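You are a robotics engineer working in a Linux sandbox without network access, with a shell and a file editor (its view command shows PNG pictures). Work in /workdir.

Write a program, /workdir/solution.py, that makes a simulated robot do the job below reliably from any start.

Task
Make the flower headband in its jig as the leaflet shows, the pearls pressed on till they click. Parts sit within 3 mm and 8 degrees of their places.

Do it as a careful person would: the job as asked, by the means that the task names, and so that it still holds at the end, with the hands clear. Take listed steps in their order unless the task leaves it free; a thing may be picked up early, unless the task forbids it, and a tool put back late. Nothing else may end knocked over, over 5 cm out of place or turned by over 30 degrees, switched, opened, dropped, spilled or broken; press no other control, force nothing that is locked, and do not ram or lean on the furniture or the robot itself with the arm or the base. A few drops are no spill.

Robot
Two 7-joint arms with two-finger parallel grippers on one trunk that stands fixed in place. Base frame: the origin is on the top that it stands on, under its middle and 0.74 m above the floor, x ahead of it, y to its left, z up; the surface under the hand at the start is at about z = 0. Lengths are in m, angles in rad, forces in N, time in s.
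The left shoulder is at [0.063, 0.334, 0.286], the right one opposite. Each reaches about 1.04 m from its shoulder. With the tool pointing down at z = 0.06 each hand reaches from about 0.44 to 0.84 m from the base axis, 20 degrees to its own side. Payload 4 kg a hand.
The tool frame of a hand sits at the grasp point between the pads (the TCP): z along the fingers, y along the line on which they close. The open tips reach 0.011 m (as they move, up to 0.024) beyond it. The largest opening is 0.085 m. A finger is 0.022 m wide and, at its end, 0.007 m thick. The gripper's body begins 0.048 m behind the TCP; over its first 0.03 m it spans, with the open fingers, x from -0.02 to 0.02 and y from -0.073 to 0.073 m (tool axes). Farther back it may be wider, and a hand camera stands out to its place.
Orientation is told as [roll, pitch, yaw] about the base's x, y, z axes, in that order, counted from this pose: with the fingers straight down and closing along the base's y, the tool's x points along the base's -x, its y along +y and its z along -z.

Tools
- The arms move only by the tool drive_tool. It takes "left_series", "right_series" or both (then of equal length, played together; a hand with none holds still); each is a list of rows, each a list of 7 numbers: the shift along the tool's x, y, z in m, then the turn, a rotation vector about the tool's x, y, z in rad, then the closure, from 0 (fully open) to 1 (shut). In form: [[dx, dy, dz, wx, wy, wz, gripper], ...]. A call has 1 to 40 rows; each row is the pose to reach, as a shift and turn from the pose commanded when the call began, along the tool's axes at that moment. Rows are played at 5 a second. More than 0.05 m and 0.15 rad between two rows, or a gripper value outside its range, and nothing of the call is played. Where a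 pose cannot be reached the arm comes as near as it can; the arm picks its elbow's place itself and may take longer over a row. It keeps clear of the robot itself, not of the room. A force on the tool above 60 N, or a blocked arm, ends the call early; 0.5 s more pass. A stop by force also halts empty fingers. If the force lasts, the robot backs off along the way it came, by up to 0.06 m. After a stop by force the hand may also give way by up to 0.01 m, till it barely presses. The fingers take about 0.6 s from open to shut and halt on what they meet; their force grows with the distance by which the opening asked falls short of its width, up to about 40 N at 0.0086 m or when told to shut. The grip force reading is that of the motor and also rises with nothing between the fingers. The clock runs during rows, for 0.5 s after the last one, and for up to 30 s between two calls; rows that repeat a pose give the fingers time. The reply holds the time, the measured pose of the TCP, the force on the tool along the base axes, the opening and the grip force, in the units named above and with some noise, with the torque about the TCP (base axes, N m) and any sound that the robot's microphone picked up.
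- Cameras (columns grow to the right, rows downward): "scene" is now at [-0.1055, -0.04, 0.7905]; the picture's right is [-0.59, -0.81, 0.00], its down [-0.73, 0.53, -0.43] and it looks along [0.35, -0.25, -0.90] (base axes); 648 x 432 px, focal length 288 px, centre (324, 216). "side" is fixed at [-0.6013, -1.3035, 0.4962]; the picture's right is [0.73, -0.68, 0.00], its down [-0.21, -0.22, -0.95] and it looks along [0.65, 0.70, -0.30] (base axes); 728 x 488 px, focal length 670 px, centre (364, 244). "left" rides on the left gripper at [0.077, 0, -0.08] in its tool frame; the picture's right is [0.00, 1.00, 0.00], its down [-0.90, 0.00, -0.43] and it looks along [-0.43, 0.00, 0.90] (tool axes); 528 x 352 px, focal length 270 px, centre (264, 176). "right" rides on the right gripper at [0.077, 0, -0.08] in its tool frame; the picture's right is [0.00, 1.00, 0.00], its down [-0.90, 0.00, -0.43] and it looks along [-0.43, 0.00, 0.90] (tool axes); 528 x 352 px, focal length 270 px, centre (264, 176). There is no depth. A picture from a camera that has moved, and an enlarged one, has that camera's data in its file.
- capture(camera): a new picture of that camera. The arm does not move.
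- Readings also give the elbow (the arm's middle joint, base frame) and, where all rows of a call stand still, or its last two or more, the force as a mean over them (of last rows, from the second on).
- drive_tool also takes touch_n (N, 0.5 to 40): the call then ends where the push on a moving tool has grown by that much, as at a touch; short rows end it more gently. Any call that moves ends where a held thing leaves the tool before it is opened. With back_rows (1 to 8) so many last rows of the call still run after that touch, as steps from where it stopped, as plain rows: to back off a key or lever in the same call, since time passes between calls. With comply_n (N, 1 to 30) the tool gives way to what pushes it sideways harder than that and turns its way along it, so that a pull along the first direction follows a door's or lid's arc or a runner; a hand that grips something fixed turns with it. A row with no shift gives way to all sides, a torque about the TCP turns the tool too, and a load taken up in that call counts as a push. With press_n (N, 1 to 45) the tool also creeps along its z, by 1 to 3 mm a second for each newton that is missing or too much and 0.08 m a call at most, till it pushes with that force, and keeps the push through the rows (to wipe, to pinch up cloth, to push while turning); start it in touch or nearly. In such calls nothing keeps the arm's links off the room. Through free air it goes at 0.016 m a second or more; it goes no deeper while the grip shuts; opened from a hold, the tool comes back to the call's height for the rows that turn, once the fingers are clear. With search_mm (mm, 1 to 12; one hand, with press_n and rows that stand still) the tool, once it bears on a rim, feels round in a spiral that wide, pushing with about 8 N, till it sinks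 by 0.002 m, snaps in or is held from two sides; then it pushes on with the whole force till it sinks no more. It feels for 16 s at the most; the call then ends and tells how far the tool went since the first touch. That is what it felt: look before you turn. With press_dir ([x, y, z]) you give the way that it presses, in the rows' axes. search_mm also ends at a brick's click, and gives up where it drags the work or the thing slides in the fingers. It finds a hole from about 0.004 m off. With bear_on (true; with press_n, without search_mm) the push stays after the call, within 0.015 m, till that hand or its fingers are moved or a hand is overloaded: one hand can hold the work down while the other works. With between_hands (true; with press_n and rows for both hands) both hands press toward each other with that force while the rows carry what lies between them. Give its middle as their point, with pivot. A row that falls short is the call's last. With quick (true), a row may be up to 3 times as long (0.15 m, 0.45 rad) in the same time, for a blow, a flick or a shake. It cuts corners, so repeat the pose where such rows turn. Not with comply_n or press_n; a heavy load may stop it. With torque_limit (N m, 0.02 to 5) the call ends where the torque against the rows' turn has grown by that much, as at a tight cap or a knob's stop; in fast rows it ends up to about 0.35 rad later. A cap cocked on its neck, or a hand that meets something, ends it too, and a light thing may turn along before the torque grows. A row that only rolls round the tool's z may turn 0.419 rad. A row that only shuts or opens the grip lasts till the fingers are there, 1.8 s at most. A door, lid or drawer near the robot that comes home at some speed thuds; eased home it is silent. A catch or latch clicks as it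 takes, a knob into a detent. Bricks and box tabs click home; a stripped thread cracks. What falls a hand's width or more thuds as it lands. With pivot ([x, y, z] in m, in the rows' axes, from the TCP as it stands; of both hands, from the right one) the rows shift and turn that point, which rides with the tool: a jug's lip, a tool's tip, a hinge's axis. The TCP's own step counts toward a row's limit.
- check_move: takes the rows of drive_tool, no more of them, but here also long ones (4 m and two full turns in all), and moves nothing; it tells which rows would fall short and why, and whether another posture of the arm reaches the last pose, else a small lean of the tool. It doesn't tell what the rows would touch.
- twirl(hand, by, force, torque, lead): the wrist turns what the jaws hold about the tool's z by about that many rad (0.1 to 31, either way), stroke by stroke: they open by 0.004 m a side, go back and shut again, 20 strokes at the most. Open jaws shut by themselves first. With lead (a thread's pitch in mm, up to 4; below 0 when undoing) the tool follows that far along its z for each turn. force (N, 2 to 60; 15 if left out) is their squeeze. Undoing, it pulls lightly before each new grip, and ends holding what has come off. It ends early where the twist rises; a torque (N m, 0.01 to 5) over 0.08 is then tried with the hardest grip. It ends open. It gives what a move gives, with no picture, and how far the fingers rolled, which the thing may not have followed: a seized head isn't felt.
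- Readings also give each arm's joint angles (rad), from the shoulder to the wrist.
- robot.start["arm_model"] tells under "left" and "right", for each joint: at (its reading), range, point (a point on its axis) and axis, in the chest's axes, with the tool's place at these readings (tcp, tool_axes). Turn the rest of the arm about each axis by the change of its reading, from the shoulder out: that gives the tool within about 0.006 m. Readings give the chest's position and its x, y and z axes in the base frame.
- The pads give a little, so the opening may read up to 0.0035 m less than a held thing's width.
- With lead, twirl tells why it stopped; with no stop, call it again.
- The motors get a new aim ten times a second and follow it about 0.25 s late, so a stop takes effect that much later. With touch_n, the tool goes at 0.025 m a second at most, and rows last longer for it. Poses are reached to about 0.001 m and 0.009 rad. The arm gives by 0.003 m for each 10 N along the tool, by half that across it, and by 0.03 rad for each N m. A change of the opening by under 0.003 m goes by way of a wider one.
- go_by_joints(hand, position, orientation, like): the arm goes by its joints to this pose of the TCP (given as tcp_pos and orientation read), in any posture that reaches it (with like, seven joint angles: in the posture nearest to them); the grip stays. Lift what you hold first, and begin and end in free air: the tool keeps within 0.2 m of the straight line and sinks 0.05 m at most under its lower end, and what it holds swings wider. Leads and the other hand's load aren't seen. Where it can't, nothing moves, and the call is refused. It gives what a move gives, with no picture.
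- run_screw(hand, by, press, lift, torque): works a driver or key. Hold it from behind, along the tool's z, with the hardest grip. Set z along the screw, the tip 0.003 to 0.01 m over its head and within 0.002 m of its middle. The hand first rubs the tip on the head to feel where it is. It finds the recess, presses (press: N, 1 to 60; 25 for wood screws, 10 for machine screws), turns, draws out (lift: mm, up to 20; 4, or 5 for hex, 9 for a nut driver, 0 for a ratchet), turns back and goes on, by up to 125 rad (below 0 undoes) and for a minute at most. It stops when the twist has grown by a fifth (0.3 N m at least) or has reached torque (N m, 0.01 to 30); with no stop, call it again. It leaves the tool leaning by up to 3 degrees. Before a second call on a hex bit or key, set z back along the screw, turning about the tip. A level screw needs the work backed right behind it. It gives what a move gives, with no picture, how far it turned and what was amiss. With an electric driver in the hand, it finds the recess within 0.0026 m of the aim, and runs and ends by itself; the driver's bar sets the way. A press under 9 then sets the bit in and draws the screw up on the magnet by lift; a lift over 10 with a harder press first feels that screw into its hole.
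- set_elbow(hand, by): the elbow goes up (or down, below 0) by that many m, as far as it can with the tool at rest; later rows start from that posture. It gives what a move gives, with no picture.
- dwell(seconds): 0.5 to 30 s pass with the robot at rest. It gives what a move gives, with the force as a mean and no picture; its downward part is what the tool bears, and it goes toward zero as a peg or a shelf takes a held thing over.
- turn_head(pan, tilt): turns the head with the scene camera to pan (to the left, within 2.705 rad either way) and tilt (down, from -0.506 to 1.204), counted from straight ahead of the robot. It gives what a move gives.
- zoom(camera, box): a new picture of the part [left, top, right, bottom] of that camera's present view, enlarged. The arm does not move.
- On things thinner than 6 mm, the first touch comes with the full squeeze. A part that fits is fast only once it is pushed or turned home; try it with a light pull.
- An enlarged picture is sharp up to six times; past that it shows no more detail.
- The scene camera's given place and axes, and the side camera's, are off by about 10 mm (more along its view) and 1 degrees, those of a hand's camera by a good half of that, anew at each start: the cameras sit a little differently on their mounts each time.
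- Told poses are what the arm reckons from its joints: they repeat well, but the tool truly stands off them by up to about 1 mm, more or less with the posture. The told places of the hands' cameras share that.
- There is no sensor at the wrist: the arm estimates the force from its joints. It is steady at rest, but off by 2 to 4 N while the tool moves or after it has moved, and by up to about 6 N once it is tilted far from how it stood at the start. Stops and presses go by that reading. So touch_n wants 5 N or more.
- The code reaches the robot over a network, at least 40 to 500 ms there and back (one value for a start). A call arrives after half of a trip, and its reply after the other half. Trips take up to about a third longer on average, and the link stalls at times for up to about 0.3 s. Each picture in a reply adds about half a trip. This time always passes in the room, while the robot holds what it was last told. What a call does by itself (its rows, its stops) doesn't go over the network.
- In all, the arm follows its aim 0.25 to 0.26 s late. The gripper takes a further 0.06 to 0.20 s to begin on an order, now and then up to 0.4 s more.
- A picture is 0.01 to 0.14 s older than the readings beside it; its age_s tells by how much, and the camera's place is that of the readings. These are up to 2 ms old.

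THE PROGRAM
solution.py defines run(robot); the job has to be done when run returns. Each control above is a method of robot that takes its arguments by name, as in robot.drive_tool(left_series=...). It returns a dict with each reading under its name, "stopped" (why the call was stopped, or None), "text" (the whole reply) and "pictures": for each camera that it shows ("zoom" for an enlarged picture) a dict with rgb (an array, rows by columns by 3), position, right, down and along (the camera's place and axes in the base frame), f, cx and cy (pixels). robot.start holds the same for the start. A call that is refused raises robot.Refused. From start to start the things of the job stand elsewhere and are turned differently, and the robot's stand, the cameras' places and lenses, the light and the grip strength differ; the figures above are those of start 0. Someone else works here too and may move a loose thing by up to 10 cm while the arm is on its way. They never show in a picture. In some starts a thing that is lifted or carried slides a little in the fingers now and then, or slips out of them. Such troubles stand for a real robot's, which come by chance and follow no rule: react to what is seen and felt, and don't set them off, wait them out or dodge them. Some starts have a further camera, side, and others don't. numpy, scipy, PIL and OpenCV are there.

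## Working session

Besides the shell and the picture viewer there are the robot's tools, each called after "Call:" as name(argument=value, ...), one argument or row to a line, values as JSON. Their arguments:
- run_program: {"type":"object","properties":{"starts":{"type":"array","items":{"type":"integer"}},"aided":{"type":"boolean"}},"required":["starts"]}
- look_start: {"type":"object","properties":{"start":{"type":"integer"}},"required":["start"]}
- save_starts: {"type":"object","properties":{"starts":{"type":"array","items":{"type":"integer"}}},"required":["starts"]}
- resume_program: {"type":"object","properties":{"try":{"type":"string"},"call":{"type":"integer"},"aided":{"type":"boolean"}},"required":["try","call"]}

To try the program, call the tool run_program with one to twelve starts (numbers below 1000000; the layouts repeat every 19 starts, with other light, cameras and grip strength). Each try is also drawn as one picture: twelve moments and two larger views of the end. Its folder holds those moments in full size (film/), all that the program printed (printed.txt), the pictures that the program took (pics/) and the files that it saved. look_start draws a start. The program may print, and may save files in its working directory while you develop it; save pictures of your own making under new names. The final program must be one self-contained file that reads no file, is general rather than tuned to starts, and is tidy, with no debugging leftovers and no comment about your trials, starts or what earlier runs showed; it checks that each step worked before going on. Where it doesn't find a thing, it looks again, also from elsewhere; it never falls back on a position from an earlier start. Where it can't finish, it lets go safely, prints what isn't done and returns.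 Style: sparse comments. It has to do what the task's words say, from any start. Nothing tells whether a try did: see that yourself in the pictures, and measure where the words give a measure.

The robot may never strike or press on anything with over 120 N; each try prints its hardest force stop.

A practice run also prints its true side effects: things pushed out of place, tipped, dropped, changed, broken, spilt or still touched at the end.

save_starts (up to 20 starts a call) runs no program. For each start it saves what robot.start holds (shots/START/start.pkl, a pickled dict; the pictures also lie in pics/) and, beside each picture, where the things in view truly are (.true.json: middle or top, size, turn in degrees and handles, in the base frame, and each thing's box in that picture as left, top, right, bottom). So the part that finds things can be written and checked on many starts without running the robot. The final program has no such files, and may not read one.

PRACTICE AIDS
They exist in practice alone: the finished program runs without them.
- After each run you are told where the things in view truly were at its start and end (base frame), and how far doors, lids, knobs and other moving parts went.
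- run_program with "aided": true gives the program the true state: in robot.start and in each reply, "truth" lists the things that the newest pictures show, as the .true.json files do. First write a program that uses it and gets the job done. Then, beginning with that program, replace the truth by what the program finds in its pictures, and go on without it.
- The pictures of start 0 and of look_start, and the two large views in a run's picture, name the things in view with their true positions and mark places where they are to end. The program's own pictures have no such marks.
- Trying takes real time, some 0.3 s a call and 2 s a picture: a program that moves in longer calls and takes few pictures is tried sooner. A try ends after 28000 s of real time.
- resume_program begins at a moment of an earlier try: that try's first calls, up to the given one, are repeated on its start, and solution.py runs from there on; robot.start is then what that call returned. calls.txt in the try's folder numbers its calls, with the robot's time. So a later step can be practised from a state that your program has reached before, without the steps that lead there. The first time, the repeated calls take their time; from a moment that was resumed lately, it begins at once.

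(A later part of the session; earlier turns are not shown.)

```bash
cd /workdir && cat src/e_plan.py
```

```text
# ---------------------------------------------------------------- planning

Grip = namedtuple('Grip', 'hold width gape dip cost')
LEANS = deg([0, 6, -6, 12, -12, 18, -18, 24, -24])
HOVER, CARRY_Z, PARK_Z = 0.06, 0.068, 0.40
LEAST_CLEARANCE = 0.008
FLAT_TURNS = deg(np.arange(0, 360, 36))
BODY = [(0.08, 0, -0.092, 0.022), (0, 0, -0.11, 0.05), (0, 0, -0.19, 0.05), (0, 0, -0.29, 0.065)]


def hand_spheres(opening, band=None):
    """The hand, and the band if it holds it in this pose, as spheres in the tool's frame."""
    spheres = list(BODY)
    for side in (1, -1):
        spheres.append((0, side * (0.034 + opening / 5), -0.045, 0.024))
        # Shut fingertips fit wherever a part can lie.
        if opening:
            spheres.append((0, side * (opening / 2 + 0.005), 0.008, 0.015))
    if band is not None:
        spheres += [(*apply(band, p), 0.003) for p in ARC_R * heading(np.linspace(-ARC_END, ARC_END, 13))]
        spheres += [(*apply(band, post_foot(post)), PAD_R) for post in POSTS]
    return np.array(spheres)


def grips_for(kind, raised=False):
    """Ways to hold a part, each with the tool's pose in the part's frame and the fingertips' dip below its foot."""
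    if kind == 'band':
        centre, deepest = BAND_H / 2, -0.0015
        spots = [((ARC_R - 0.0005) * heading(a), a + pi / 2 + flip, 0.005, 0.019, 0.25 if abs(a) < 0.5 else 0)
                 for a in deg([-92, -81, -70, -22, 22, 70, 81, 92]) for flip in (0, pi)]
    elif kind == 'pearl':
        centre, deepest = 0.0, -0.001
        spots = [(np.zeros(3), a, 2 * PEARL_R, 2 * PEARL_R + 0.012, 0) for a in like_turns(kind)]
    else:
        centre, deepest = 0.0, 0.0055 if raised else 0.0002
        across = RINGS[kind].across
        spots = [(np.zeros(3), a, across, across + 0.012, 0) for a in FLAT_TURNS]
    grips = []
    for (point, yaw, width, gape, cost), lean in itertools.product(spots, LEANS):
        slant = abs(np.sin(lean))
        # A thin grip moves toward the fingertips' lower corner when the tool leans.
        aside = 0.005 * np.sign(lean) if kind != 'band' and deepest < 0.002 else 0.0
        corner = (FINGER_HALF - abs(aside)) * slant
        dip = min(deepest, 0.002 + corner)
        depth = (centre + foot_of(kind) + dip - corner) / np.cos(lean)
        hold = pointing(point + UP * centre, yaw, lean) @ frame([aside, 0, depth - tip_reach(width)])
        grips.append(Grip(hold, width, gape, dip, cost + (8 * slant if deepest < 0.002 else 0) * slant))
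    return grips


def corner_grip(width, lean, aside, depth):
    hold = pointing(np.zeros(3), 0, lean) @ frame([aside, 0, depth - tip_reach(width)])
    return Grip(hold, width, width + 0.012, 0.0, 0)


def tippings(kind, pose):
    """Ways to tip an overturned part: a level frame at its middle, a grip in that, the turn about its y, its height then."""
    if kind in RINGS:
        across = RINGS[kind].across
        grip = corner_grip(across, deg(-34), -0.0074, 0.0015)
        return [(pose @ frame(yaw=yaw), grip, pi / 2, max(across / 2, 0.016)) for yaw in FLAT_TURNS]
    lying, tilt = frame(apply(pose, -BALL_DROP * UP), yaw=np.arctan2(-pose[1, 2], -pose[0, 2])), tilt_of(pose)
    # Let go too far from upright, a pearl rolls back; so from its crown it first goes onto its side.
    angle = min(tilt if tilt < deg(112) else tilt - deg(100), deg(67))
    return [(lying, corner_grip(2 * PEARL_R, deg(lean), aside, depth), angle, PEARL_FOOT)
            for lean, aside, depth in ((-12, 0.0052, 0.0038), (-18, 0.0046, 0.0024), (-6, 0.0059, 0.0045))]


def finger_room(poses, gape, tip_z, discs):
    """The least distance from the fingertips to the discs (x, y, top, radius) that reach their height."""
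    near = discs[discs[:, 2] > tip_z + 0.001]
    out = near[:, :3] - (poses @ [0, 0, tip_reach(gape), 1])[:, None, :3]
    along, across = (abs(np.sum(out * heading(yaw_of(poses @ DOWN) + a)[:, None], -1)) for a in (0, pi / 2))
    gap = np.hypot(np.maximum(along - FINGER_HALF, 0), np.maximum(abs(across - gape / 2 - 0.005) - 0.005, 0))
    return np.min(gap - near[:, 3], 1, initial=1.0)


def grip_room(kind, pose, grip, discs):
    return finger_room((pose @ grip.hold)[None], grip.gape, pose[2, 3] - foot_of(kind) - grip.dip, discs)[0]


def drags_for(kind, pose, discs, liked):
    """Ways to draw a fallen part along under the shut fingertips: their shift, and a grip on its top. The best first."""
    centre, downhill = pose[:3, 3], pose[:3, 2] * (1, 1, 0) * (kind in RINGS)
    half = half_height(kind, pose)
    near = discs[discs[:, 2] > centre[2] - half + 0.003]
    found = []
    for yaw, behind in itertools.product(deg(np.arange(0, 360, 15)), (0.0045, 0.0075, FINGER_HALF)):
        way = heading(yaw)
        tips = (FINGER_HALF - behind) * way + UP * half
        grips = [Grip(pointing(tips, yaw + flip, lean) @ frame(UP * -tip_reach(0)), 0, 0, -half - foot_of(kind) + 0.002, 0)
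                 for flip in (0, pi) for lean in LEANS[:5]]
        room = grip_room(kind, frame(centre), grips[0], discs)
        free = [np.min(norm((near[:, :3] - centre - d * way)[:, :2]) - near[:, 3], initial=radius_of(kind) + d)
                for d in (0.004, 0.012, 0.024)]
        slope = downhill @ way if norm(downhill) < 0.95 else abs(downhill @ way)
        # A pearl rolls back under the fingertips by half their way.
        stroke = 2 * behind - 0.003
        found.append((sum(free) + 0.5 * stroke + 5 * min(room, 0) + 0.05 * slope + liked @ way, stroke * way, grips))
    return [item[1:] for item in sorted(found, key=lambda item: -item[0])]


class Room:
    """What the hands must keep clear of: the head's mast, the arms' feet, the leaflets and the wall."""

    def __init__(self, arms):
        self.columns = [(0, 0, 0.055, 0.07), (0, 0, 0.035, 1.0)] + [(*arm.shoulder[:2], 0.06, 0.36) for arm in arms]
        self.jig = self.leaflet = None
        self.pan = 0.0
        self.failed = []

    def clearance(self, poses, spheres):
        points = np.einsum('nij,sj->nsi', poses[:, :3, :3], spheres[:, :3]) + poses[:, None, :3, 3]
        plates = [(*(d * heading(self.pan))[:2], 0.04, 0.13) for d in (0.035, -0.055)]
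        gaps = [np.maximum(norm(points[..., :2] - (x, y)) - radius, points[..., 2] - top)
                for x, y, radius, top in self.columns + plates]
        if self.jig is not None:
            x, y, z = np.moveaxis(apply(inv(self.jig), points), -1, 0)
            gaps.append(WALL_BEHIND_JIG - x)
            gaps.append(np.max([NEXT_LEAFLETS[0] - x, NEXT_LEAFLETS[1] - abs(y), z - LEAFLET_H], 0))
            x, y, z = np.moveaxis(apply(inv(self.leaflet), points), -1, 0)
            before = (z * LEAFLET_LEAN - x * LEAFLET_H) / np.hypot(LEAFLET_LEAN, LEAFLET_H)
            gaps.append(np.max([before, abs(y) - LEAFLET_W / 2, z - LEAFLET_H], 0) - 0.005)
            # Only the fingers may come near the table and the flowers.
            flowers = np.min([norm((points - apply(self.jig, post_foot(post)))[..., :2]) for post in POSTS], 0)
            above = np.minimum(z - 0.025, np.maximum(flowers - 0.02, z - 0.055))
            gaps.append(np.where(np.arange(len(spheres)) < len(BODY), above, 1))
        return np.min(np.min(gaps, 0) - spheres[:, 3], 1)

    def strain(self, arm, poses, spheres):
        """How awkward each pose is for the arm; infinite where it won't do."""
        span = norm((poses @ WRIST)[:, :3] - arm.shoulder)
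        twist, clear = abs(arm.twist(poses)), self.clearance(poses, spheres)
        cost = (ramp(span, 0.285, NEAREST) + ramp(span, 0.66, FARTHEST) + ramp(twist, 1.8, MOST_TWIST)
                + 3 * ramp(clear, 0.035, LEAST_CLEARANCE) + 4 * tilt_of(poses @ DOWN))
        fine = (span > NEAREST) & (span < FARTHEST) & (twist < MOST_TWIST) & (clear > LEAST_CLEARANCE)
        return np.where(fine & (abs(arm.bearing(poses)) < 2.6), cost, np.inf)

    def routes(self, arm, start, end, spheres, twist=None):
        """Clear ways between two poses in free air, swinging round the arm's foot; the best first."""
        ends = np.array([start, end])
        twists, bearings = arm.twist(ends), arm.bearing(ends)
        twists[0] = twists[0] if twist is None else twist
        radii, heights = norm((ends @ WRIST)[:, :2] - arm.shoulder[:2]), ends[:, 2, 3]
        leans = [rotvec_of(frame(yaw=-yaw_of(T @ DOWN)) @ T @ DOWN) for T in ends]
        t = np.linspace(0, 1, 200)
        bearing = np.interp(t, [0, 1], bearings)
        yaw = bearing + np.interp(t, [0, 1], twists) + pi
        rotations = (Rotation.from_rotvec(yaw[:, None] * UP)
                     * Rotation.from_rotvec(leans[0] + t[:, None] * (leans[1] - leans[0])))
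        poses = np.tile(np.eye(4), (len(t), 1, 1))
        poses[:, :3, :3] = rotations.as_matrix() @ DOWN[:3, :3]
        to_wrist = poses[:, :3, :3] @ WRIST[:3]
        share = np.clip(0.1 / (abs(bearings[1] - bearings[0]) * radii.mean() + 1e-6), 0.25, 0.5)
        middle = np.sin(pi / 2 * ramp(np.minimum(t, 1 - t), 0, share))
        climb = ramp(t, 0, 2 * share) if heights[1] > heights[0] else ramp(t, 1 - 2 * share, 1)
        least = min(0.015, self.clearance(ends, spheres).min() - 0.003)
        found = []
        for arch, bulge in itertools.product((0, 0.06, 0.15, 0.28), (0, -0.04, 0.04, -0.1, 0.1, -0.2, -0.35)):
            z = heights[0] + (heights[1] - heights[0]) * climb + arch * middle
            above = z + to_wrist[:, 2] - arm.shoulder[2]
            inner, outer = (np.sqrt(np.maximum(span ** 2 - above ** 2, 0.2 ** 2)) for span in (NEAREST, FARTHEST))
            radius = np.interp(t, [0, 1], radii) + bulge * middle
            radius += (np.clip(radius, inner, outer) - radius) * ramp(np.minimum(t, 1 - t), 0, 0.1)
            poses[:, :3, 3] = arm.shoulder + radius[:, None] * heading(bearing) - to_wrist
            poses[:, 2, 3] = z
            clear = self.clearance(poses[::3], spheres).min()
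            if clear > least:
                strides = np.maximum(norm(np.diff(poses[:, :3, 3], axis=0)) / 0.04,
                                     (rotations[:-1].inv() * rotations[1:]).magnitude() / 0.115)
                way = np.r_[0, np.cumsum(strides)]
                picks = np.searchsorted(way, np.linspace(0, way[-1], int(way[-1]) + 2)[1:] - 1e-9)
                length = norm(np.diff(poses[:, :3, 3], axis=0)).sum()
                found.append((length + 2 * arch + 10 * max(0.035 - clear, 0), list(poses[picks[:-1]]) + [end]))
        return [poses for _, poses in sorted(found, key=lambda item: item[0])]

    def viewpoints(self, arm, target, distance, sight=(0, -0.3), twist=None):
        """Poses from which the arm's camera sees the target in the given direction of its picture; the best first."""
        ray = np.array([*sight, 1.0])
        offset = apply(arm.mount, distance * ray / norm(ray))
        poses = np.array([pointing(np.zeros(3), yaw, lean) for yaw in deg(np.arange(0, 360, 15)) for lean in LEANS])
        poses[:, :3, 3] = target - poses[:, :3, :3] @ offset
        wanted = arm.present_twist() if twist is None else twist
        cost = self.strain(arm, poses, hand_spheres(arm.opening)) + (0.3 if twist is None else 2) * abs(arm.twist(poses) - wanted)
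        return [(cost[i], poses[i]) for i in np.argsort(cost) if np.isfinite(cost[i])]

    def failures(self, pick):
        return sum(norm((pick - T)[:3, 3]) < 0.015 and abs(pick[:3, 1] @ T[:3, 1]) > 0.9 for T in self.failed)

    def choices(self, arms, kind, pose, grips, goals, discs, busy):
        """Arm, grip and goal for moving a part; the least awkward first."""
        found = []
        goals = np.array(goals)
        for arm, grip in itertools.product(arms, grips):
            pick, puts = (pose @ grip.hold)[None], goals @ grip.hold
            spheres = hand_spheres(grip.gape)
            cost = max(self.strain(arm, np.vstack([pick, [shifted(pick[0], UP * HOVER)]]), spheres))
            if np.isinf(cost):
                continue
            cost = cost + np.maximum(self.strain(arm, puts, spheres),
                                     self.strain(arm, np.array([shifted(T, UP * HOVER) for T in puts]), spheres))
            cost += 6 * ramp(grip_room(kind, pose, grip, discs), 0.003, -0.001)
            cost += 6 * ramp(finger_room(puts, grip.width + 0.008, goals[0, 2, 3] - foot_of(kind) + 0.001, discs), 0.003, -0.001)
            cost += 3 * self.failures(pick[0])
            cost += grip.cost + 0.15 * abs(arm.twist(puts) - arm.twist(pick))
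            cost += 0.1 * abs(arm.twist(pick) - arm.present_twist()) if arm is busy else 1.2
            found += [(c, arm, grip, goal) for c, goal in zip(cost, goals) if np.isfinite(c)]
        return [item[1:] for item in sorted(found, key=lambda item: item[0])]
```

```bash
cd /workdir && sed -n 1,330p src/f_job.py
```

```text
# ---------------------------------------------------------------- the job

Placed = namedtuple('Placed', 'kind post place')
SIGHTS = [(0.27, (0, -0.2)), (0.21, (0.4, -0.28)), (0.28, (-0.4, -0.05)),
          (0.19, (0, -0.22)), (0.27, (0.35, 0)), (0.21, (-0.4, -0.28))]
SPARE_SPOT = np.array([-0.008, 0, 0])


def resting(kind, pose):
    """The pose set level on the table, a board or a pedestal, if it is that near one."""
    for height in np.array([0, BOARD_TOP, PEDESTAL]) + foot_of(kind):
        if abs(pose[2, 3] - height) < 0.002 and tilt_of(pose) < 0.03:
            return frame([*pose[:2, 3], height], yaw=yaw_of(pose))
    return pose


def carrying(kind, pose):
    return frame([*pose[:2, 3], CARRY_Z + half_height(kind, pose) - 0.02 * (kind == 'band')], pose[:3, :3])


def sits_right(kind, off, slack):
    """Whether a part with this pose in the frame of its place is well within what the job allows."""
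    if kind == 'band':
        marks = np.array([post_foot(post) for post in POSTS] + [np.zeros(3)])
        errors = apply(off, marks) - marks
        return norm(errors[:, :2]).max() < 0.0017 * slack and abs(errors[:, 2]).max() < 0.003 * slack
    return abs(off[2, 3]) < 0.0025 * slack and (kind == 'pearl' or (tilt_of(off) < deg(6) and abs(yaw_of(off)) < deg(4) * slack))


class Job:
    def __init__(self, robot):
        self.robot = robot
        self.arms = [Arm(robot, side) for side in ('left', 'right')]
        self.room = Room(self.arms)
        self.room.pan = robot.start['head pan, tilt'][0]
        self.busy = None
        self.scene = robot.start['pictures']['scene']
        self.scene_grey, self.scene_fix = grey_of(self.scene['rgb']), np.zeros(6)
        self.todo, self.made = [('band', 'jig')] + STEPS, []
        self.leads, self.dismissed = {kind: [] for kind, _ in self.todo}, []
        self.board_yaw = None
        self.boards, self.pedestals = [], []
        self.whereabouts = None

    def make(self):
        self.survey()
        while self.todo:
            self.do_step(*self.todo[0])
            self.todo.pop(0)
        self.check_all()

    def survey(self):
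        self.find_jig()
        for arm in self.arms:
            self.park(arm)
        whole, tiles = self.scene_view(), list(self.scene_tiles())
        seen = self.find_jig(whole)
        for arm in sorted(self.arms, key=lambda arm: -norm(arm.shoulder - seen[:3, 3])):
            self.calibrate(arm)
        if not self.able_arms():
            raise Trouble('neither hand got a good look at the jig')
        self.scene_fix = step_to(whole.told, self.room.jig @ inv(seen) @ whole.told)
        for view, centre in tiles:
            view.pose = nudged(view.told, self.scene_fix)
            self.note(view, centre, 0.25)

    def able_arms(self):
        return [arm for arm in self.arms if arm.jig is not None]

    # ---- getting about

    def travel(self, arm, pose, band=None):
        if self.busy not in (None, arm):
            self.park(self.busy)
        self.busy = arm
        spheres = hand_spheres(max(arm.opening, arm.width), band)
        for route in self.room.routes(arm, arm.aim, pose, spheres, arm.present_twist())[:5]:
            if arm.can_follow(route):
                return arm.drive(route + [pose])
        return False

    def park(self, arm):
        self.busy = None
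        twist = np.clip(arm.present_twist(), -1.2, 1.2)
        for bearing in arm.outward * deg([110, 80, 50, 20, -10, -25, -40]):
            pose = pointing([*(arm.shoulder + 0.29 * heading(bearing))[:2], PARK_Z], bearing + twist + pi)
            if self.room.clearance(pose[None], hand_spheres(FULL_OPENING))[0] > 0.03 and self.travel(arm, pose):
                break
        self.busy = None

    def withdraw(self):
        if self.busy is not None:
            self.park(self.busy)

    def go_see(self, arm, target, distance, **wishes):
        arm.opening = FULL_OPENING
        return any(self.travel(arm, pose) for _, pose in self.room.viewpoints(arm, target, distance, **wishes)[:8])

    # ---- the jig and the cameras

    def scene_view(self, centre=None):
        if centre is not None:
            self.room.pan = float(np.arctan2(centre[1], centre[0]))
            self.robot.turn_head(pan=self.room.pan, tilt=float(min(np.arctan2(0.79, norm(centre[:2]) + 0.1), 1.2)))
        self.scene = self.robot.capture(camera='scene')['pictures']['scene']
        return View(self.scene, self.scene_grey, self.scene_fix)

    def scene_tiles(self):
        for y in (-0.3, 0, 0.3):
            centre = apply(self.room.jig, [-0.02, y, 0])
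            view = View(self.scene, self.scene_grey, self.scene_fix)
            if not view.inside(view.project(centre), 70):
                view = self.scene_view(centre)
            picture = self.robot.zoom(camera='scene', box=zoom_box(self.scene, view.pose, centre, 0.24))['pictures']['zoom']
            yield View(picture, self.scene_grey, self.scene_fix), centre

    def jig_views(self, first):
        yield first or View(self.scene, self.scene_grey)
        for arm in self.arms:
            bearing = arm.bearing(arm.aim)
            self.travel(arm, pointing([*(arm.shoulder + 0.29 * heading(bearing))[:2], PARK_Z], bearing + pi))
            self.busy = None
        for y in (0, -0.4, 0.4):
            yield self.scene_view(np.array([0.3, y, 0]))
        for arm in self.arms:
            yield arm.look()

    def find_jig(self, first=None):
        for view in self.jig_views(first):
            for _, jig in spot_jig(view, (0.3, 0), 0.8):
                score, leaflet = spot_leaflet(view, jig)
                if score > 0.5:
                    self.room.jig, self.room.leaflet = jig, leaflet
                    return jig
        raise Trouble('the jig and its leaflet were not found')

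    def calibrate(self, arm):
        """Finds where the arm's camera really sits, from views of the jig's white line all round."""
        jig, views = self.room.jig, []
        if norm((jig[:3, 3] - arm.shoulder)[:2]) > 0.8:
            return
        for twist, (distance, sight) in zip(np.copysign(1, arm.present_twist()) * np.linspace(2.1, -2.1, 6), SIGHTS):
            if not self.go_see(arm, jig[:3, 3], distance, sight=sight, twist=twist):
                continue
            if not views:
                view = arm.look()
                found = [pose for _, pose in spot_jig(view, jig[:3, 3], 0.16) if abs(yaw_of(inv(jig) @ pose)) < 0.3]
                if not found:
                    continue
                jig = found[0]
            views.append(arm.look(jig[:3, 3], 0.11))
            fit = refine('arc', views, jig, [0.02, 0.02, 0, 0, 0, 0], 0.012, fix=arm.fix)
            jig, arm.fix = fit.pose, fit.fix
        if len(views) < 3:
            return
        yaw = yaw_of(refine('plate', views, jig, [0.002, 0.002, 0, 0, 0, 0.1], 0.008, least=0.003).pose)
        fit = refine('arc', views, frame(jig[:3, 3], yaw=yaw), [0.02, 0.02, 0, 0, 0, 0], 0.002, fix=arm.fix)
        if fit.share > 0.5:
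            arm.jig, arm.fix = fit.pose, fit.fix
            self.room.leaflet = fit.pose @ inv(self.room.jig) @ self.room.leaflet
            self.room.jig = fit.pose

    # ---- finding the parts

    def spot(self, kind, view, centre, half):
        leaflet = self.room.leaflet
        if kind == 'band':
            found = spot_band(view, centre, half, 0.004, leaflet)
        elif kind == 'pearl':
            found = spot_pearls(view, centre, half, PEDESTAL, leaflet)
        else:
            found = spot_rings(view, kind, centre, half, PEDESTAL - 0.003, leaflet)
        known = [point for other, point in self.dismissed if other == kind]
        known += [(self.room.jig @ part.place)[:3, 3] for part in self.made if part.kind == kind]
        return [(score, pose) for score, pose in found
                if np.all(abs(apply(inv(self.room.jig), pose[:3, 3])[:2] - (-0.04, 0)) < (0.3, 0.56))
                and all(norm(view.at_height(pose[:3, 3], point[2]) - point) > 0.012 for point in known)]

    def note(self, view, centre, half):
        """Keeps what the view shows of the parts still wanted; a hand's view counts for more than the head's."""
        for kind in {kind for kind, _ in self.todo}:
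            for score, pose in self.spot(kind, view, centre, half):
                if view.hand is not None or score > 0.1:
                    self.add_lead(kind, score if view.hand is None else 2 * score, pose)

    def drop_leads(self, kind, pose):
        near = [lead for lead in self.leads[kind] if norm((lead[1] - pose)[:2, 3]) < 0.02]
        self.leads[kind] = [lead for lead in self.leads[kind] if all(lead is not other for other in near)]
        return near

    def add_lead(self, kind, score, pose):
        best = max([(score, pose)] + self.drop_leads(kind, pose), key=lambda lead: lead[0])
        self.leads[kind] = sorted(self.leads[kind] + [best], key=lambda lead: -lead[0])

    def wider_looks(self):
        self.withdraw()
        self.scene_view()
        for view, centre in self.scene_tiles():
            self.note(view, centre, 0.25)
        yield
        self.dismissed = []
        for y, x in itertools.product((0, -0.2, 0.2, -0.4, 0.4), (-0.12, 0.08)):
            centre = apply(self.room.jig, [x, y, 0])
            for arm in sorted(self.able_arms(), key=lambda arm: abs(norm((centre - arm.shoulder)[:2]) - 0.42)):
                if self.go_see(arm, centre, 0.3, sight=(0, -0.15)):
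                    self.note(arm.look(), centre, 0.22)
                    break
            yield

    def locate(self, kind, post):
        """Follows the leads, and looks ever more widely, till a hand's camera has measured such a part."""
        for _ in itertools.chain([None], self.wider_looks()):
            for _ in range(6):
                pose = self.inspect(kind, post, self.leads[kind].pop(0)[1]) if self.leads[kind] else None
                if pose is not None:
                    return pose
        raise Trouble(f'no {kind} part was found')

    def inspect(self, kind, post, rough):
        options = self.room.choices(self.able_arms(), kind, rough, grips_for(kind), self.goals(kind, post),
                                    np.empty((0, 4)), self.busy)
        for arm in dict.fromkeys([arm for arm, _, _ in options[:1]] + self.able_arms()):
            if self.go_see(arm, rough[:3, 3], 0.3 if kind == 'band' else 0.21, sight=(0, -0.25)):
                break
        else:
            return None
        whole = arm.look()
        self.note(whole, rough[:3, 3], 0.16)
        near = self.spot(kind, whole, rough[:3, 3], 0.2 if kind == 'band' else 0.14)
        for _, guess in sorted(near, key=lambda lead: norm((lead[1] - rough)[:2, 3]) - 0.2 * min(lead[0], 0.6))[:4]:
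            if norm(step_to(whole.hand[0], arm.pose)) > 0.02:
                break
            self.drop_leads(kind, guess)
            view = arm.look(guess[:3, 3], radius_of(kind) + 0.012)
            pose = self.measure(kind, view, guess, 0.005 if kind == 'band' else 0.003, depth=0.015)
            if kind == 'pearl' and (pose is None or not self.on_pedestal(kind, pose)):
                pose = self.study_pearl(arm, view, guess)
            elif kind in RINGS and (pose is None or tilt_of(pose) > deg(6)):
                pose = self.study_ring(kind, arm, view, guess)
            if pose is not None:
                self.boards = boards_near(whole, pose[:3, 3])
                return self.squared(kind, resting(kind, pose))
            self.dismissed.append((kind, guess[:3, 3]))
        return None

    def side_views(self, arm, point, radius):
        twists = np.copysign(1, arm.present_twist()) * np.array([2.1, 0, -2.1])
        return [arm.look(point, radius) for twist in twists if self.go_see(arm, point, 0.19, sight=(0, 0), twist=twist)]

    def study_ring(self, kind, arm, view, guess):
        """Measures a ring that may lean on something, from all sides."""
        centres = [view.at_height(guess[:3, 3], z) for z in (0.015, 0.042)]
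        fit = max((ring_posture(kind, [view], centre, self.covers(kind, centre)) for centre in centres), key=lambda fit: fit.share)
        if fit.share < 0.55:
            return None
        centre = fit.pose[:3, 3]
        fit = ring_posture(kind, [view] + self.side_views(arm, centre, radius_of(kind) + 0.015), centre, self.covers(kind, centre))
        return fit.pose if fit.share > 0.6 else None

    def study_pearl(self, arm, view, guess):
        centre = find_ball(view, guess[:3, 3], 0.005)
        return None if centre is None else pearl_posture([view] + self.side_views(arm, centre, 0.025), centre)

    def covers(self, kind, point):
        return [(centre, radius + 0.001) for centre, radius in self.flowers() if centre[2] > point[2] + foot_of(kind) + 0.003]

    def measure(self, kind, view, pose, reach, also_covered=(), **options):
        return measure(kind, view, pose, reach, self.covers(kind, pose[:3, 3]) + list(also_covered), **options)

    # ---- what goes where

    def on_pedestal(self, kind, pose):
        return abs(pose[2, 3] - foot_of(kind) - PEDESTAL) < 0.003 and norm((pose - self.room.jig)[:2, 3]) > 0.12

    def squared(self, kind, pose):
        """Rings are held in line with the way they lay on their board: turns the frame to that petal."""
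        if kind not in RINGS:
            return pose
        if self.board_yaw is None:
            self.board_yaw = yaw_of(pose)
        turns = like_turns(kind)
        return pose @ frame(yaw=turns[np.argmin(abs(wrap(yaw_of(pose) + turns - self.board_yaw, FLAT_TURNS[1])))])

    def goals(self, kind, post):
        if kind == 'band':
            return [self.room.jig]
        layer = sum(part.post == post for part in self.made)
        seat = post_foot(post) + UP * (BAND_H + RING_H * layer + foot_of(kind))
        return [self.room.jig @ frame(seat, yaw=PETAL_YAW + a) for a in like_turns(kind)]

    def flowers(self):
        return [(apply(self.room.jig, place[:3, 3]) + UP * foot_of(kind), radius_of(kind)) for kind, _, place in self.made[1:]]

    def obstacles(self, kind):
        """What the fingers must miss, as discs: x, y, top and radius."""
        edge, out = plate_edges(30)
        on_jig = [((x, y, PIN_H), PIN_R) for x, y in PINS] + [(p, 0.006) for p in edge - 0.006 * out]
        if kind != 'band':
            on_jig += [(post_foot(post) + UP * BAND_H, PAD_R) for post in POSTS]
            on_jig += [(post_foot(post) + UP * height, POST_R) for post, (_, height) in POSTS.items()]
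            on_jig += [(p + UP * BAND_H, 0.003) for p in ARC_R * heading(np.linspace(-ARC_END, ARC_END, 50))]
        discs = [(apply(self.room.jig, centre), radius) for centre, radius in on_jig]
        discs += [(apply(self.room.leaflet, [0, y, 0.012]), 0.012) for y in np.linspace(-0.5, 0.5, 50) * LEAFLET_W]
        discs += self.flowers() + [(p, 0.002) for p in self.boards] + [(p, 0.005) for p in self.pedestals]
        return np.array([[*centre, radius] for centre, radius in discs])

    def plan(self, kind, pose, goals, grips=None):
        grips = grips or grips_for(kind, self.on_pedestal(kind, pose))
        tried = []
        for arm, grip, goal in self.room.choices(self.able_arms(), kind, pose, grips, goals, self.obstacles(kind), self.busy):
            pick, put = pose @ grip.hold, goal @ grip.hold
            if sum(other is arm for other, _, _ in tried) >= 15 or any(
                    other is arm and norm(step_to(a, pick)) + norm(step_to(b, put)) < 0.3 for other, a, b in tried):
                continue
            tried.append((arm, pick, put))
            if self.busy not in (None, arm):
                self.park(self.busy)
            there = self.room.routes(arm, arm.aim, shifted(pick, UP * HOVER), hand_spheres(grip.gape), arm.present_twist())
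            high, over = carrying(kind, pose) @ grip.hold, carrying(kind, goal) @ grip.hold
            back = self.room.routes(arm, high, over, hand_spheres(grip.width, inv(grip.hold) if kind == 'band' else None))
            if there and back and arm.can_follow(there[0] + [pick, pick, high] + back[0] + [put, put]):
                return arm, grip, inv(self.room.jig) @ goal
        raise Trouble('no hand can take it to its place')

    # ---- one step

    def do_step(self, kind, post):
        self.room.failed, misses, drags = [], [], []
```

```bash
cd /workdir && sed -n 330,650p src/f_job.py
```

```text
        self.room.failed, misses, drags = [], [], []
        for _ in range(16):
            pose = self.whereabouts = self.locate(kind, post)
            point = pose[:3, 3]
            missed = sum(norm(point - other) < 0.01 for other in misses)
            tried = [way for other, way in drags if norm(point - other) < 0.003]
            try:
                if self.has_fallen(kind, pose) and missed + 2 * self.is_hemmed_in(kind, pose) > 2 * len(tried) + 1:
                    drags.append((point, self.drag_clear(kind, pose, tried)))
                elif self.is_overturned(kind, pose):
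                    self.stand_up(kind, pose)
                elif kind == 'band' and missed > 1:
                    self.bring_nearer(pose)
                else:
                    return self.put_on(kind, post, pose)
            except (Trouble, self.robot.Refused) as trouble:
                print(f'{kind} ({post}): {trouble}; looking again')
                misses.append(point)
            self.recover(kind)
        raise Trouble(f'the {kind} part would not go on')

    def put_on(self, kind, post, pose):
        arm, grip, place = self.plan(kind, pose, self.goals(kind, post))
        self.pick(kind, arm, grip, pose)
        self.whereabouts = arm.jig @ place
        if kind == 'band':
            self.lay(kind, arm, arm.jig)
        else:
            self.thread(kind, post, arm, arm.jig @ place)
        if kind != 'pearl':
            self.straighten(Placed(kind, post, place))
        self.made.append(Placed(kind, post, place))

    def recover(self, kind):
        """Frees the hand, notes where to look for the part, and looks over what is already made."""
        self.free_hand(kind)
        x, y, z = self.whereabouts[:3, 3]
        self.dismissed = []
        self.add_lead(kind, np.inf, frame([x, y, min(z, PEDESTAL)], yaw=yaw_of(self.whereabouts)))
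        if self.busy is not None and norm((self.whereabouts - self.room.jig)[:2, 3]) < 0.15:
            with suppress(Trouble):
                self.check_all()
        for arm in filter(Arm.is_wound_up, self.arms):
            self.withdraw()
            arm.unwind()

    def free_hand(self, kind):
        """Sets down what the hand holds and draws back."""
        arm = self.busy
        if arm is not None and arm.held is not None:
            with suppress(Trouble):
                if arm.is_holding():
                    self.set_down(kind, arm)
            self.whereabouts = arm.pose @ arm.held
            arm.let_go()
        if arm is not None and arm.aim[2, 3] < 0.1:
            arm.rise(HOVER)

    def set_down(self, kind, arm):
        """Lowers what the hand holds till it rests; over the jig, in the free middle of the band."""
        part = arm.pose @ arm.held
        if kind != 'band' and norm((part - arm.jig)[:2, 3]) < 0.15:
            arm.go(carrying(kind, part) @ inv(arm.held), 0.01)
            part = frame(apply(arm.jig, SPARE_SPOT), part[:3, :3])
            arm.go(carrying(kind, part) @ inv(arm.held), 0.02)
        arm.rise(foot_of(kind) - (arm.pose @ arm.held)[2, 3], 0.003, touch_n=6)

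    def grasp(self, kind, arm, grip, pose):
        arm.opening = grip.gape
        if not self.travel(arm, shifted(pose @ grip.hold, UP * HOVER)):
            raise Trouble('no way to it')
        pose = self.measure(kind, arm.look(pose[:3, 3], radius_of(kind) + 0.008), pose, 0.003)
        if pose is None:
            raise Trouble('it no longer lies where it did')
        pick = pose @ grip.hold
        self.room.failed.append(pick)
        if not (arm.go(shifted(pick, UP * 0.03), 0.02) and arm.go(shifted(pick, UP * 0.018), 0.01)
                and arm.go(pick, 0.004, touch_n=8)):
            raise Trouble('the fingers met something')
        off = step_to(arm.pose, pick)
        arm.take(grip._replace(hold=grip.hold @ frame([-off[0], 0, -off[2]])))
        self.room.failed.pop()

    def pick(self, kind, arm, grip, pose):
        self.grasp(kind, arm, grip, pose)
        if self.on_pedestal(kind, pose):
            self.pedestals.append(np.r_[pose[:2, 3], PEDESTAL])
        arm.rise(0.008, 0.004)
        arm.go(carrying(kind, arm.aim @ arm.held) @ inv(arm.held), 0.015)

    def look_in_hand(self, kind, arm, view=None):
        """Measures how the part has slid or turned in the fingers."""
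        expected = arm.pose @ arm.held
        view = view or arm.look(expected[:3, 3], radius_of(kind) + 0.012)
        pose = self.measure(kind, view, expected, 0.006, free=kind != 'band')
        if pose is None:
            return
        if kind != 'band':
            # In the hand's shade a part looks a little smaller, and so farther, than it is.
            sight = (pose[:3, 3] - view.eye) / norm(pose[:3, 3] - view.eye)
            pose = shifted(pose, -sight * np.clip(sight @ (pose - expected)[:3, 3], 0.0004, 0.0016))
        arm.held = inv(arm.pose) @ pose

    def lay(self, kind, arm, goal):
        if not self.travel(arm, carrying(kind, goal) @ inv(arm.held), band=arm.held if kind == 'band' else None):
            raise Trouble('no way to its place')
        if kind == 'band':
            self.look_in_hand(kind, arm)
        seat = goal @ inv(arm.held)
        for height in (0.028, 0.018):
            arm.go(shifted(seat, UP * height), 0.01)
        arm.go(shifted(seat, UP * 0.0005), 0.002, touch_n=7)
        arm.let_go()
        arm.rise(HOVER)

    def relay(self, kind, pose, arm, grip, place):
        """Moves a part to where it is to be taken up again."""
        self.pick(kind, arm, grip, pose)
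        self.whereabouts = arm.jig @ place
        self.lay(kind, arm, self.whereabouts)

    def bring_nearer(self, pose):
        """Lays the band where a hand can take it in a grip that also reaches the jig."""
        discs, grips = self.obstacles('band'), grips_for('band')
        keep_off = self.room.columns + [(*self.room.jig[:2, 3], 0.125, 0)]
        spots = [spot for spot in bare_spots(self.busy.look(), pose)
                 if all(norm(spot[:2, 3] - (x, y)) > radius + radius_of('band') for x, y, radius, _ in keep_off)
                 and len(self.room.choices(self.able_arms(), 'band', spot, grips, [self.room.jig], discs, None)) > 5]
        self.relay('band', pose, *self.plan('band', pose, spots or [pose]))

    def post_shift(self, arm, post, view, hand_disc):
        """How far the post stands off its place, judged by the ring or the pad round it."""
        kind, _, place = [part for part in self.made if part.post in (post, 'jig')][-1]
        pose = self.measure(kind, view, arm.jig @ place, 0.004, [hand_disc], depth=0.002)
        if pose is None:
            raise Trouble('its post is not to be seen')
        foot = apply(inv(place), post_foot(post) + UP * place[2, 3])
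        return (apply(pose, foot) - apply(arm.jig @ place, foot)) * (1, 1, 0)

    def thread(self, kind, post, arm, goal):
        over = carrying(kind, goal) @ inv(arm.held)
        if not (self.travel(arm, shifted(over, 0.022 * heading(yaw_of(over @ DOWN)))) or self.travel(arm, over)):
            raise Trouble('no way to its post')
        lookout, foot = arm.aim, goal[2, 3] - foot_of(kind)
        tip = JIG_TOP + POSTS[post][1] - foot
        arm.heard = ''
        for feel in (False, True, True):
            view = arm.look((goal + arm.pose @ arm.held)[:3, 3] / 2, 0.042)
            self.look_in_hand(kind, arm, view)
            shift = self.post_shift(arm, post, view, ((arm.pose @ arm.held)[:3, 3], radius_of(kind) + 0.002))
            seat = shifted(goal, shift) @ inv(arm.held)
            fingertips = apply(seat, [(side * FINGER_HALF, 0, tip_reach(arm.width)) for side in (1, -1)])
            low = max(foot - fingertips[:, 2].min() + 0.001, 0.001)
            if low > tip - 0.0035:
                raise Trouble('it has slid too far up the fingers')
            for height in (0.013, 0.008, 0.003):
                arm.go(shifted(seat, UP * (tip + height)), 0.015)
            arm.go(shifted(seat, UP * low), 0.0015, touch_n=10)
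            threaded = seat[2, 3] + min(low + 0.002, tip - 0.0025)
            if feel and arm.pose[2, 3] > threaded:
                arm.drive([arm.aim] * 2, press_n=8, search_mm=4)
            if arm.pose[2, 3] < threaded:
                break
            arm.go(shifted(seat, UP * (tip + 0.013)), 0.005)
            arm.go(lookout, 0.015)
        else:
            raise Trouble('it would not go onto its post')
        # The band has play in the jig: the part on the post draws it back to its place.
        arm.go(shifted(arm.aim, UP * max(seat[2, 3] + low - arm.aim[2, 3], 0) - shift), 0.001)
        if kind == 'pearl':
            self.click(arm, goal)
        arm.let_go()
        arm.rise(HOVER)

    def click(self, arm, goal):
        """Presses the pearl home, taking a fresh grip if the fingers were in the way."""
        for _ in range(3):
            if 'snap' not in arm.heard:
                arm.rise((goal - arm.aim @ arm.held)[2, 3] - 0.005, 0.0015, touch_n=14)
            if 'snap' in arm.heard:
                arm.rise((goal - arm.aim @ arm.held)[2, 3])
                return
            arm.let_go()
            arm.go(shifted(goal, UP * 0.001) @ arm.grip.hold, 0.002)
            arm.take(arm.grip)
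        arm.let_go()
        raise Trouble('it did not click')

    # ---- parts that have fallen

    def has_fallen(self, kind, pose):
        posts = apply(self.room.jig, [post_foot(post) for post in POSTS])
        mounted = self.on_pedestal(kind, pose) or norm((posts - pose[:3, 3])[:, :2]).min() < 0.003
        return kind != 'band' and not (mounted and tilt_of(pose) < deg(10))

    def is_overturned(self, kind, pose):
        if kind in RINGS and self.has_fallen(kind, pose):
            return shows_underside(self.busy.look(pose[:3, 3], radius_of(kind) + 0.012), pose)
        return kind == 'pearl' and tilt_of(pose) > deg(30)

    def is_hemmed_in(self, kind, pose):
        pose, discs = frame(pose[:3, 3]) if kind == 'pearl' else pose, self.obstacles(kind)
        upright_grips = grips_for(kind)[::len(LEANS)]
        return tilt_of(pose) > deg(25) or all(grip_room(kind, pose, grip, discs) < 0.0015 for grip in upright_grips)

    def drag_clear(self, kind, pose, tried):
        """Draws a part away from what it lies against, or over onto its face; tells which way."""
        start = frame(pose[:3, 3])
        inward = (self.room.jig - start)[:3, 3] * (1, 1, 0)
        liked = 0.008 * inward / (norm(inward) + 0.01) - 0.04 * sum(tried)
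        for stroke, grips in drags_for(kind, pose, self.obstacles(kind), liked)[:8]:
            with suppress(Trouble):
                arm, grip, _ = self.plan(kind, start, [shifted(start, stroke)], grips)
                break
        else:
            return np.zeros(3)
        top, arm.opening = start @ grip.hold, 0
        if self.travel(arm, shifted(top, UP * HOVER)) and arm.go(shifted(top, UP * 0.012), 0.015):
            arm.go(shifted(top, UP * -0.003), 0.002, touch_n=5)
            arm.drive([arm.aim] * 3 + line(arm.aim, shifted(arm.aim, stroke), 0.0015), press_n=6)
        return stroke / norm(stroke)

    def spare_spots(self, lying, height, angle=0.0):
        middle = apply(self.room.jig, SPARE_SPOT + UP * height)
        return [frame(middle, turn(UP * (yaw_of(lying) + a)) @ turn([0, angle, 0])) for a in deg(np.arange(0, 360, 15))]

    def stand_up(self, kind, pose):
        """Lays an overturned part in the middle of the band, tipping it toward upright on the way."""
        for lying, grip, angle, height in tippings(kind, pose):
            if not self.room.failures(lying @ grip.hold) and grip_room(kind, lying, grip, self.obstacles(kind)) > 0.002:
                with suppress(Trouble):
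                    arm, grip, place = self.plan(kind, lying, self.spare_spots(lying, height, angle), [grip])
                    break
        else:
            # Lying there, across its present line, it may be in better reach.
            spots, angle = self.spare_spots(lying, foot_of(kind)), 0
            arm, grip, place = self.plan(kind, lying, spots[5:8] + spots[17:20])
        as_seen = inv(lying) @ pose
        self.relay(kind, pose, arm, grip._replace(hold=inv(as_seen) @ grip.hold), place @ as_seen)
        if angle:
            # By any other way back the wrist might fold over.
            self.travel(arm, shifted(lying @ grip.hold, UP * 0.085))
        if angle and kind in RINGS:
            # It stands on its edge now, and is to fall onto the face that was up.
            self.drag_clear(kind, self.whereabouts, [-self.whereabouts[:3, 2]])

    # ---- checking

    def observe(self, part):
        """Measures a part in its place; if need be in a wider picture, then from another side."""
        kind, _, place = part
        arm, goal = self.busy, self.busy.jig @ place
        middle = apply(goal, [0.01 * (kind == 'band'), 0, 0])
        for margin, elsewhere in ((0.008, False), (0.03, False), (0.015, True)):
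            if elsewhere:
                self.go_see(arm, middle, 0.21, sight=(0, -0.25), twist=-np.copysign(1, arm.present_twist()))
            view = arm.look(middle, radius_of(kind) + margin)
            pose = self.measure(kind, view, goal, 0.004, needed=0.5 if kind == 'pearl' else 0.68)
            if pose is not None and norm((pose - goal)[:3, 3]) < 0.008:
                return min((pose @ frame(yaw=a) for a in like_turns(kind)), key=lambda T: abs(yaw_of(inv(goal) @ T)))
        raise Trouble(f'the {kind} part is not in its place')

    def observe_band(self):
        arm, rings = self.busy, self.made[1:4]
        self.go_see(arm, apply(arm.jig, [0.02, 0, 0]), 0.21, sight=(0, -0.25))
        pose = self.observe(Placed('band', 'jig', frame()))
        if len(rings) < 2 or tilt_of(pose) > deg(2.5):
            return pose
        # The flowers hide the pads, and tell the band's turn better than what is left of its outline.
        wanted = np.array([part.place[:3, 3] for part in rings]) * (1, 1, 0)
        seen = apply(inv(arm.jig), [self.observe(part)[:3, 3] for part in rings]) * (1, 1, 0)
        spokes = wanted - wanted.mean(0)
        yaw = np.arctan2(np.cross(spokes, seen)[:, 2].sum(), np.sum(spokes * seen))
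        return arm.jig @ frame(seen.mean(0) - turn(UP * yaw) @ wanted.mean(0), yaw=yaw)

    def straighten(self, part):
        """Slides or turns a part true in its place if need be; tells whether it had to."""
        kind, _, place = part
        for attempt in range(5):
            pose = self.observe_band() if kind == 'band' else self.observe(part)
            looker = self.busy
            if sits_right(kind, inv(looker.jig @ place) @ pose, 1 + 0.12 * attempt):
                return attempt > 0
            arm, grip, _ = self.plan(kind, pose, [self.room.jig @ place])
            self.grasp(kind, arm, grip, pose)
            if kind == 'band':
                arm.held = inv(arm.pose) @ arm.jig @ inv(looker.jig) @ pose
            else:
                self.look_in_hand(kind, arm)
            arm.go(shifted(arm.jig @ place, UP * 0.0003) @ inv(arm.held), 0.001, touch_n=12)
            arm.let_go()
            arm.rise(HOVER)
        raise Trouble(f'the {kind} part would not sit true')

    def check_all(self):
        try:
            for _ in range(3):
                if not any(self.straighten(part) for part in self.made):
                    return
        finally:
            if self.busy is not None and self.busy.held is not None:
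                self.busy.let_go()
                self.busy.rise(HOVER)


def run(robot):
    job = Job(robot)
    try:
        job.make()
    except (Trouble, robot.Refused) as trouble:
        left = ', '.join(f'{kind} ({post})' for kind, post in job.todo) or 'the last check'
        print(f'Stopped: {trouble}. Not done: {left}')
    with suppress(Trouble, robot.Refused):
        job.withdraw()
```

```bash
cd /workdir && cat dev/exp_flip.py && cat dev/fault.py && cat dev/lg.sh && cat runs/021_start22/printed.txt | cut -c1-200 | head -50
```

```text
# ======== experiment: turning rings over, and other rare branches
_X = {'left': {}, 'band': None}
_RATE.update(yellow=0, white=0, pearl=0.35); _MODES[:] = ['late']; _OTHER = 0
def _rng(job):
    if _F['rng'] is None: _F['rng'] = np.random.default_rng(_zl.crc32(job.robot.start['pictures']['scene']['rgb'].tobytes()))
    return _F['rng']
_iso = Job.is_overturned
def _forced(job, kind, pose):
    real = _iso(job, kind, pose); key = job.todo[0]
    if kind in RINGS:
        t, _ = _near(kind, pose[:3, 3]); left = _X['left'].setdefault(key, 3 if _rng(job).random() < (0.55 if kind in ('yellow', 'white') else 0.15) else 0)
        if job.has_fallen(kind, pose): print('FACE', kind, t and t['tilt'], 'seen', real, 'forcing' if left and t and t['tilt'] < 150 else '')
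        if t and t['tilt'] > 150: _X['left'][key] = 0
        elif left:
            _X['left'][key] -= 1
            return True
    return real
Job.is_overturned = _forced
_put = Job.put_on
def _fput(job, kind, post, pose):
    if kind == 'band':
        if _X['band'] is None: _X['band'] = 2 * (_rng(job).random() < 0.25)
        if _X['band']:
            _X['band'] -= 1; raise Trouble('made-up')
    if kind == 'pearl' and post == 'middle' and not _X.get('foot') and job.on_pedestal(kind, pose) and _rng(job).random() < 0.6:
        _X['foot'] = True; real = job.room.leaflet
        job.room.leaflet = real @ frame([0.03, 0, 0])
        try:
            y = apply(inv(real), job.room.jig[:3, 3])[1] + _rng(job).uniform(-0.09, 0.02)
            spots = [real @ frame([-0.012, y, 0.014], yaw=a) for a in (0, pi)]
            grips = [g for g in grips_for(kind, True)[::len(LEANS)]]
            best = [(g, s @ frame(yaw=-yaw_of(g.hold @ DOWN))) for g in grips for s in spots]
            for g, s in best:
                with suppress(Trouble):
                    plan = job.plan(kind, pose, [s], [g]); break
            else:
                plan = None
            if plan:
                print('FOOT'); job.relay(kind, pose, *plan); raise Trouble('made-up')
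        finally:
            job.room.leaflet = real
    return _put(job, kind, post, pose)
Job.put_on = _fput
_jm = Job.measure
def _fmeasure(job, *a, **k):
    f = _sys._getframe(1)
    if f.f_code.co_name == 'observe':
        if f.f_locals['margin'] == 0.008: _X['blind'] = _rng(job).choice([0, 1, 2], p=[.94, .03, .03])
        if _X['blind']:
            _X['blind'] -= 1; return None
    return _jm(job, *a, **k)
Job.measure = _fmeasure
_wrap(Arm, 'unwind', lambda arm: print('UNWIND', arm.side, np.array(arm.joints)), lambda arm, r: print('    ->', np.array(arm.joints), _S['t']))
_wrap(Job, 'relay', lambda job, kind, pose, arm, grip, place: print('relay', kind, arm.side, f"tip {np.degrees(abs(tilt_of(arm.jig @ place) - tilt_of(pose))):.0f}", np.array(place[:3, 3] * 1000)))
def _after_survey(job, r):
    if _rng(job).random() < 0.4:
        arm = job.able_arms()[-1]; job.park(arm); arm.unwind(); q = list(arm.joints)
        like = q[:4] + [float(wrap(q[4] + pi) * 0.9), -q[5], float(wrap(q[6] + pi))]
        try:
            arm.read(job.robot.go_by_joints(hand=arm.side, like=like, **arm.told)); arm.aim = arm.pose
            print('FLIPPED', np.array(arm.joints))
            for _ in range(4):
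                if arm.is_wound_up(): arm.unwind()
        except job.robot.Refused as e:
            print('no flip', e)
_wrap(Job, 'survey', after=_after_survey)


# ======== development only: made-up troubles, to exercise the recoveries
import zlib as _zl, collections as _co
_F = {'rng': None, 'done': _co.Counter(), 'mode': None}
_RATE = {'band': 0.0, 'pearl': 0.75, 'yellow': 0.6, 'white': 0.6}; _OTHER = 0.25; _MOST = 2
_MODES = ['early', 'way', 'late', 'late', 'late']
_pick = Job.pick
def _fpick(job, kind, arm, grip, pose):
    _pick(job, kind, arm, grip, pose)
    if _F['rng'] is None: _F['rng'] = np.random.default_rng(_zl.crc32(job.robot.start['pictures']['scene']['rgb'].tobytes()))
    rng, key = _F['rng'], job.todo[0]; _F['mode'] = None
    if _sys._getframe(1).f_code.co_name == 'relay': return
    if _F['done'][key] < (1 if kind == 'pearl' else _MOST) and rng.random() < _RATE.get(kind, _OTHER):
        _F['mode'] = rng.choice(_MODES)
        print('FAULT', kind, key[1], _F['mode'])
    _F['done'][key] += 1
Job.pick = _fpick
_drive = Arm.drive
def _fdrive(arm, poses, **k):
    mode, rng = _F['mode'], _F['rng']
    if arm.held is not None and mode in ('early', 'way', 'late'):
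        _F['mode'] = None
        n = {'early': 1, 'way': int(rng.integers(1, len(poses))), 'late': len(poses) - int(rng.integers(0, 3))}[mode]
        _drive(arm, poses[:max(n, 1)], **k)
        arm.opening = arm.grip.width + 0.014
        return _drive(arm, [arm.aim] * 3)
    return _drive(arm, poses, **k)
Arm.drive = _fdrive
_lih = Job.look_in_hand
def _flih(job, kind, arm, view=None):
    _lih(job, kind, arm, view)
    if _F['mode'] == 'down':
        _F['mode'] = None; raise Trouble('made-up')
    if _F['mode'] == 'miss':
        _F['n'] = _F.get('n', 0) + 1
        if _F['n'] % 2 == 0 or kind == 'band': _F['mode'] = None
        arm.held = shifted(arm.held, (0.0045 if kind == 'band' else 0.0026) * heading(_F['rng'].uniform(0, 6.3)))
Job.look_in_hand = _flih
# usage: lg.sh run/start from to  (call numbers)
r=${1%/*}; s=${1#*/}
awk -v a=$2 -v b=$3 '/^  #[0-9]+/{n=substr($1,2)+0} n>=a&&n<=b' runs/$(printf %03d $r)_start$s/log.txt | sed -E 's/ q=\[[^]]*\] el=\[[^]]*\]//; s/ +/ /g; s/the force on the tool changed by as much as was asked; the commanded pose now lies on the line.*/TOUCH/; s/-0\. /0 /g' | cut -c1-${4:-210}
#83 relay blue right tip 90 [-8.  0. 19.]
#109 dragged blue at [-8.  0. 19.] tilt 90 (true 120, off [10.28 -6.09  1.  ]) way [-0.5   0.87  0.  ]
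#116 UNWIND left [ 0.03 -0.66  1.01  1.64  0.57  1.84 -2.07]
#118     -> [-1.8  -0.06  0.11  1.62  0.01  1.58 -1.22] 193.4
#123 found blue at [-18.14   4.72   3.  ] tilt 0 (true 180, off [-0.86 -0.36  0.  ])
#124 FACE blue 180 seen True 
#128 relay blue left tip 90 [-8.  0. 19.]
#156 dragged blue at [-8.29  0.15 19.  ] tilt 90 (true 61, off [7.99 6.06 1.  ]) way [-0.97 -0.26  0.  ]
#163 UNWIND left [-2.86  0.83 -2.21  1.6   0.71  2.    0.09]
#165     -> [-1.88 -0.06  0.04  1.62  0.    1.58  1.2 ] 285.7
#170 found blue at [-18.81  -7.46   3.  ] tilt 0 (true 0, off [-1.54 -0.54  0.  ])
#171 FACE blue 0 seen False 
#251 relay yellow right tip 90 [-8.  0. 16.]
#277 dragged yellow at [-8.  0. 16.] tilt 90 (true 180, off [-4.72 -1.09 13.  ]) way [-0.5   0.87  0.  ]
#291 found yellow at [-3.94  0.5   3.  ] tilt 0 (true 180, off [-0.66 -0.59  0.  ])
#292 FACE yellow 180 seen True 
#296 relay yellow left tip 90 [-8.  0. 16.]
#323 dragged yellow at [-8.29  0.15 16.  ] tilt 90 (true 0, off [ 2.99 -4.94 13.  ]) way [-1. -0.  0.]
#340 UNWIND left [-2.86  0.81 -2.19  1.59  0.7   1.99  0.01]
#342     -> [-1.85 -0.06  0.06  1.62  0.01  1.58  1.1 ] 544.7
#347 found yellow at [-12.16   3.42   3.  ] tilt 0 (true 0, off [-0.88 -1.66  0.  ])
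#348 FACE yellow 0 seen False 
#377 relay yellow right tip 90 [-8.  0. 16.]
#405 dragged yellow at [-8.  0. 16.] tilt 90 (true 180, off [ 6.28 -4.09 13.  ]) way [-0.5   0.87  0.  ]
#420 found yellow at [-15.08   4.09   3.  ] tilt 0 (true 180, off [-0.79  0.    0.  ])
#421 FACE yellow 180 seen True 
#425 relay yellow left tip 90 [-8.  0. 16.]
#452 dragged yellow at [-8.29  0.15 16.  ] tilt 90 (true 0, off [ 2.99 18.06 13.  ]) way [ 0. -1. -0.]
#467 found yellow at [-12.29 -17.93   3.  ] tilt 0 (true 0, off [-1.02 -0.01  0.  ])
#468 FACE yellow 0 seen False 
#596 FOOT
#596 relay pearl left tip 0 [226.51  -5.09   2.  ]
#613 pearl (middle): made-up; looking again
#629 found pearl at [227.04  -2.28  -5.  ] tilt 0 (true 0, off [-0.68  0.45  0.  ])
#635 dragged pearl at [227.04  -2.28  -5.  ] tilt 0 (true 19, off [ 1.32  1.45 -1.  ]) way [-0.97 -0.26  0.  ]
#651 found pearl at [225.3   -2.03  -5.  ] tilt 0 (true 0, off [-1.42 -0.31  0.  ])
#651 pearl (middle): no hand can take it to its place; looking again
#667 found pearl at [225.23  -2.13  -5.  ] tilt 0 (true 0, off [-1.49 -0.4   0.  ])
#667 pearl (middle): no hand can take it to its place; looking again
#671 UNWIND left [-2.96  0.73 -2.11  1.59  0.65  1.9   0.24]
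#673     -> [-1.93 -0.06 -0.    1.62 -0.    1.58  1.21] 1035.5
#688 found pearl at [225.59  -2.42  -5.  ] tilt 0 (true 0, off [-1.13 -0.7   0.  ])
#694 dragged pearl at [225.59  -2.42  -5.  ] tilt 0 (true 0, off [-19.13  -3.7    0.  ]) way [ 0.97  0.26 -0.  ]
#698 UNWIND left [-2.98  0.71 -2.09  1.59  0.63  1.88  0.26]
#700     -> [-1.99 -0.06 -0.06  1.62 -0.01  1.58  1.21] 1090.4
#907 Stopped: no pearl part was found. Not done: pearl (middle)
#910 SCORE ban 0.7/-0/0/0; blu 0.7/-0/0/0; pur 1.4/-0/0/0; gre 1.4/-0/0/0; yel 1.5/-0/0/0; yel 1.4/-0/0/0; pin 1.4/-0/0/0; whi 1.4/-0/0/0; pea 1.5/-0/0/0; pea 1.4/-0/0/0; pea 56.6/-6/0/0
#910 END todo=1 real=2071s cpu=92s
```

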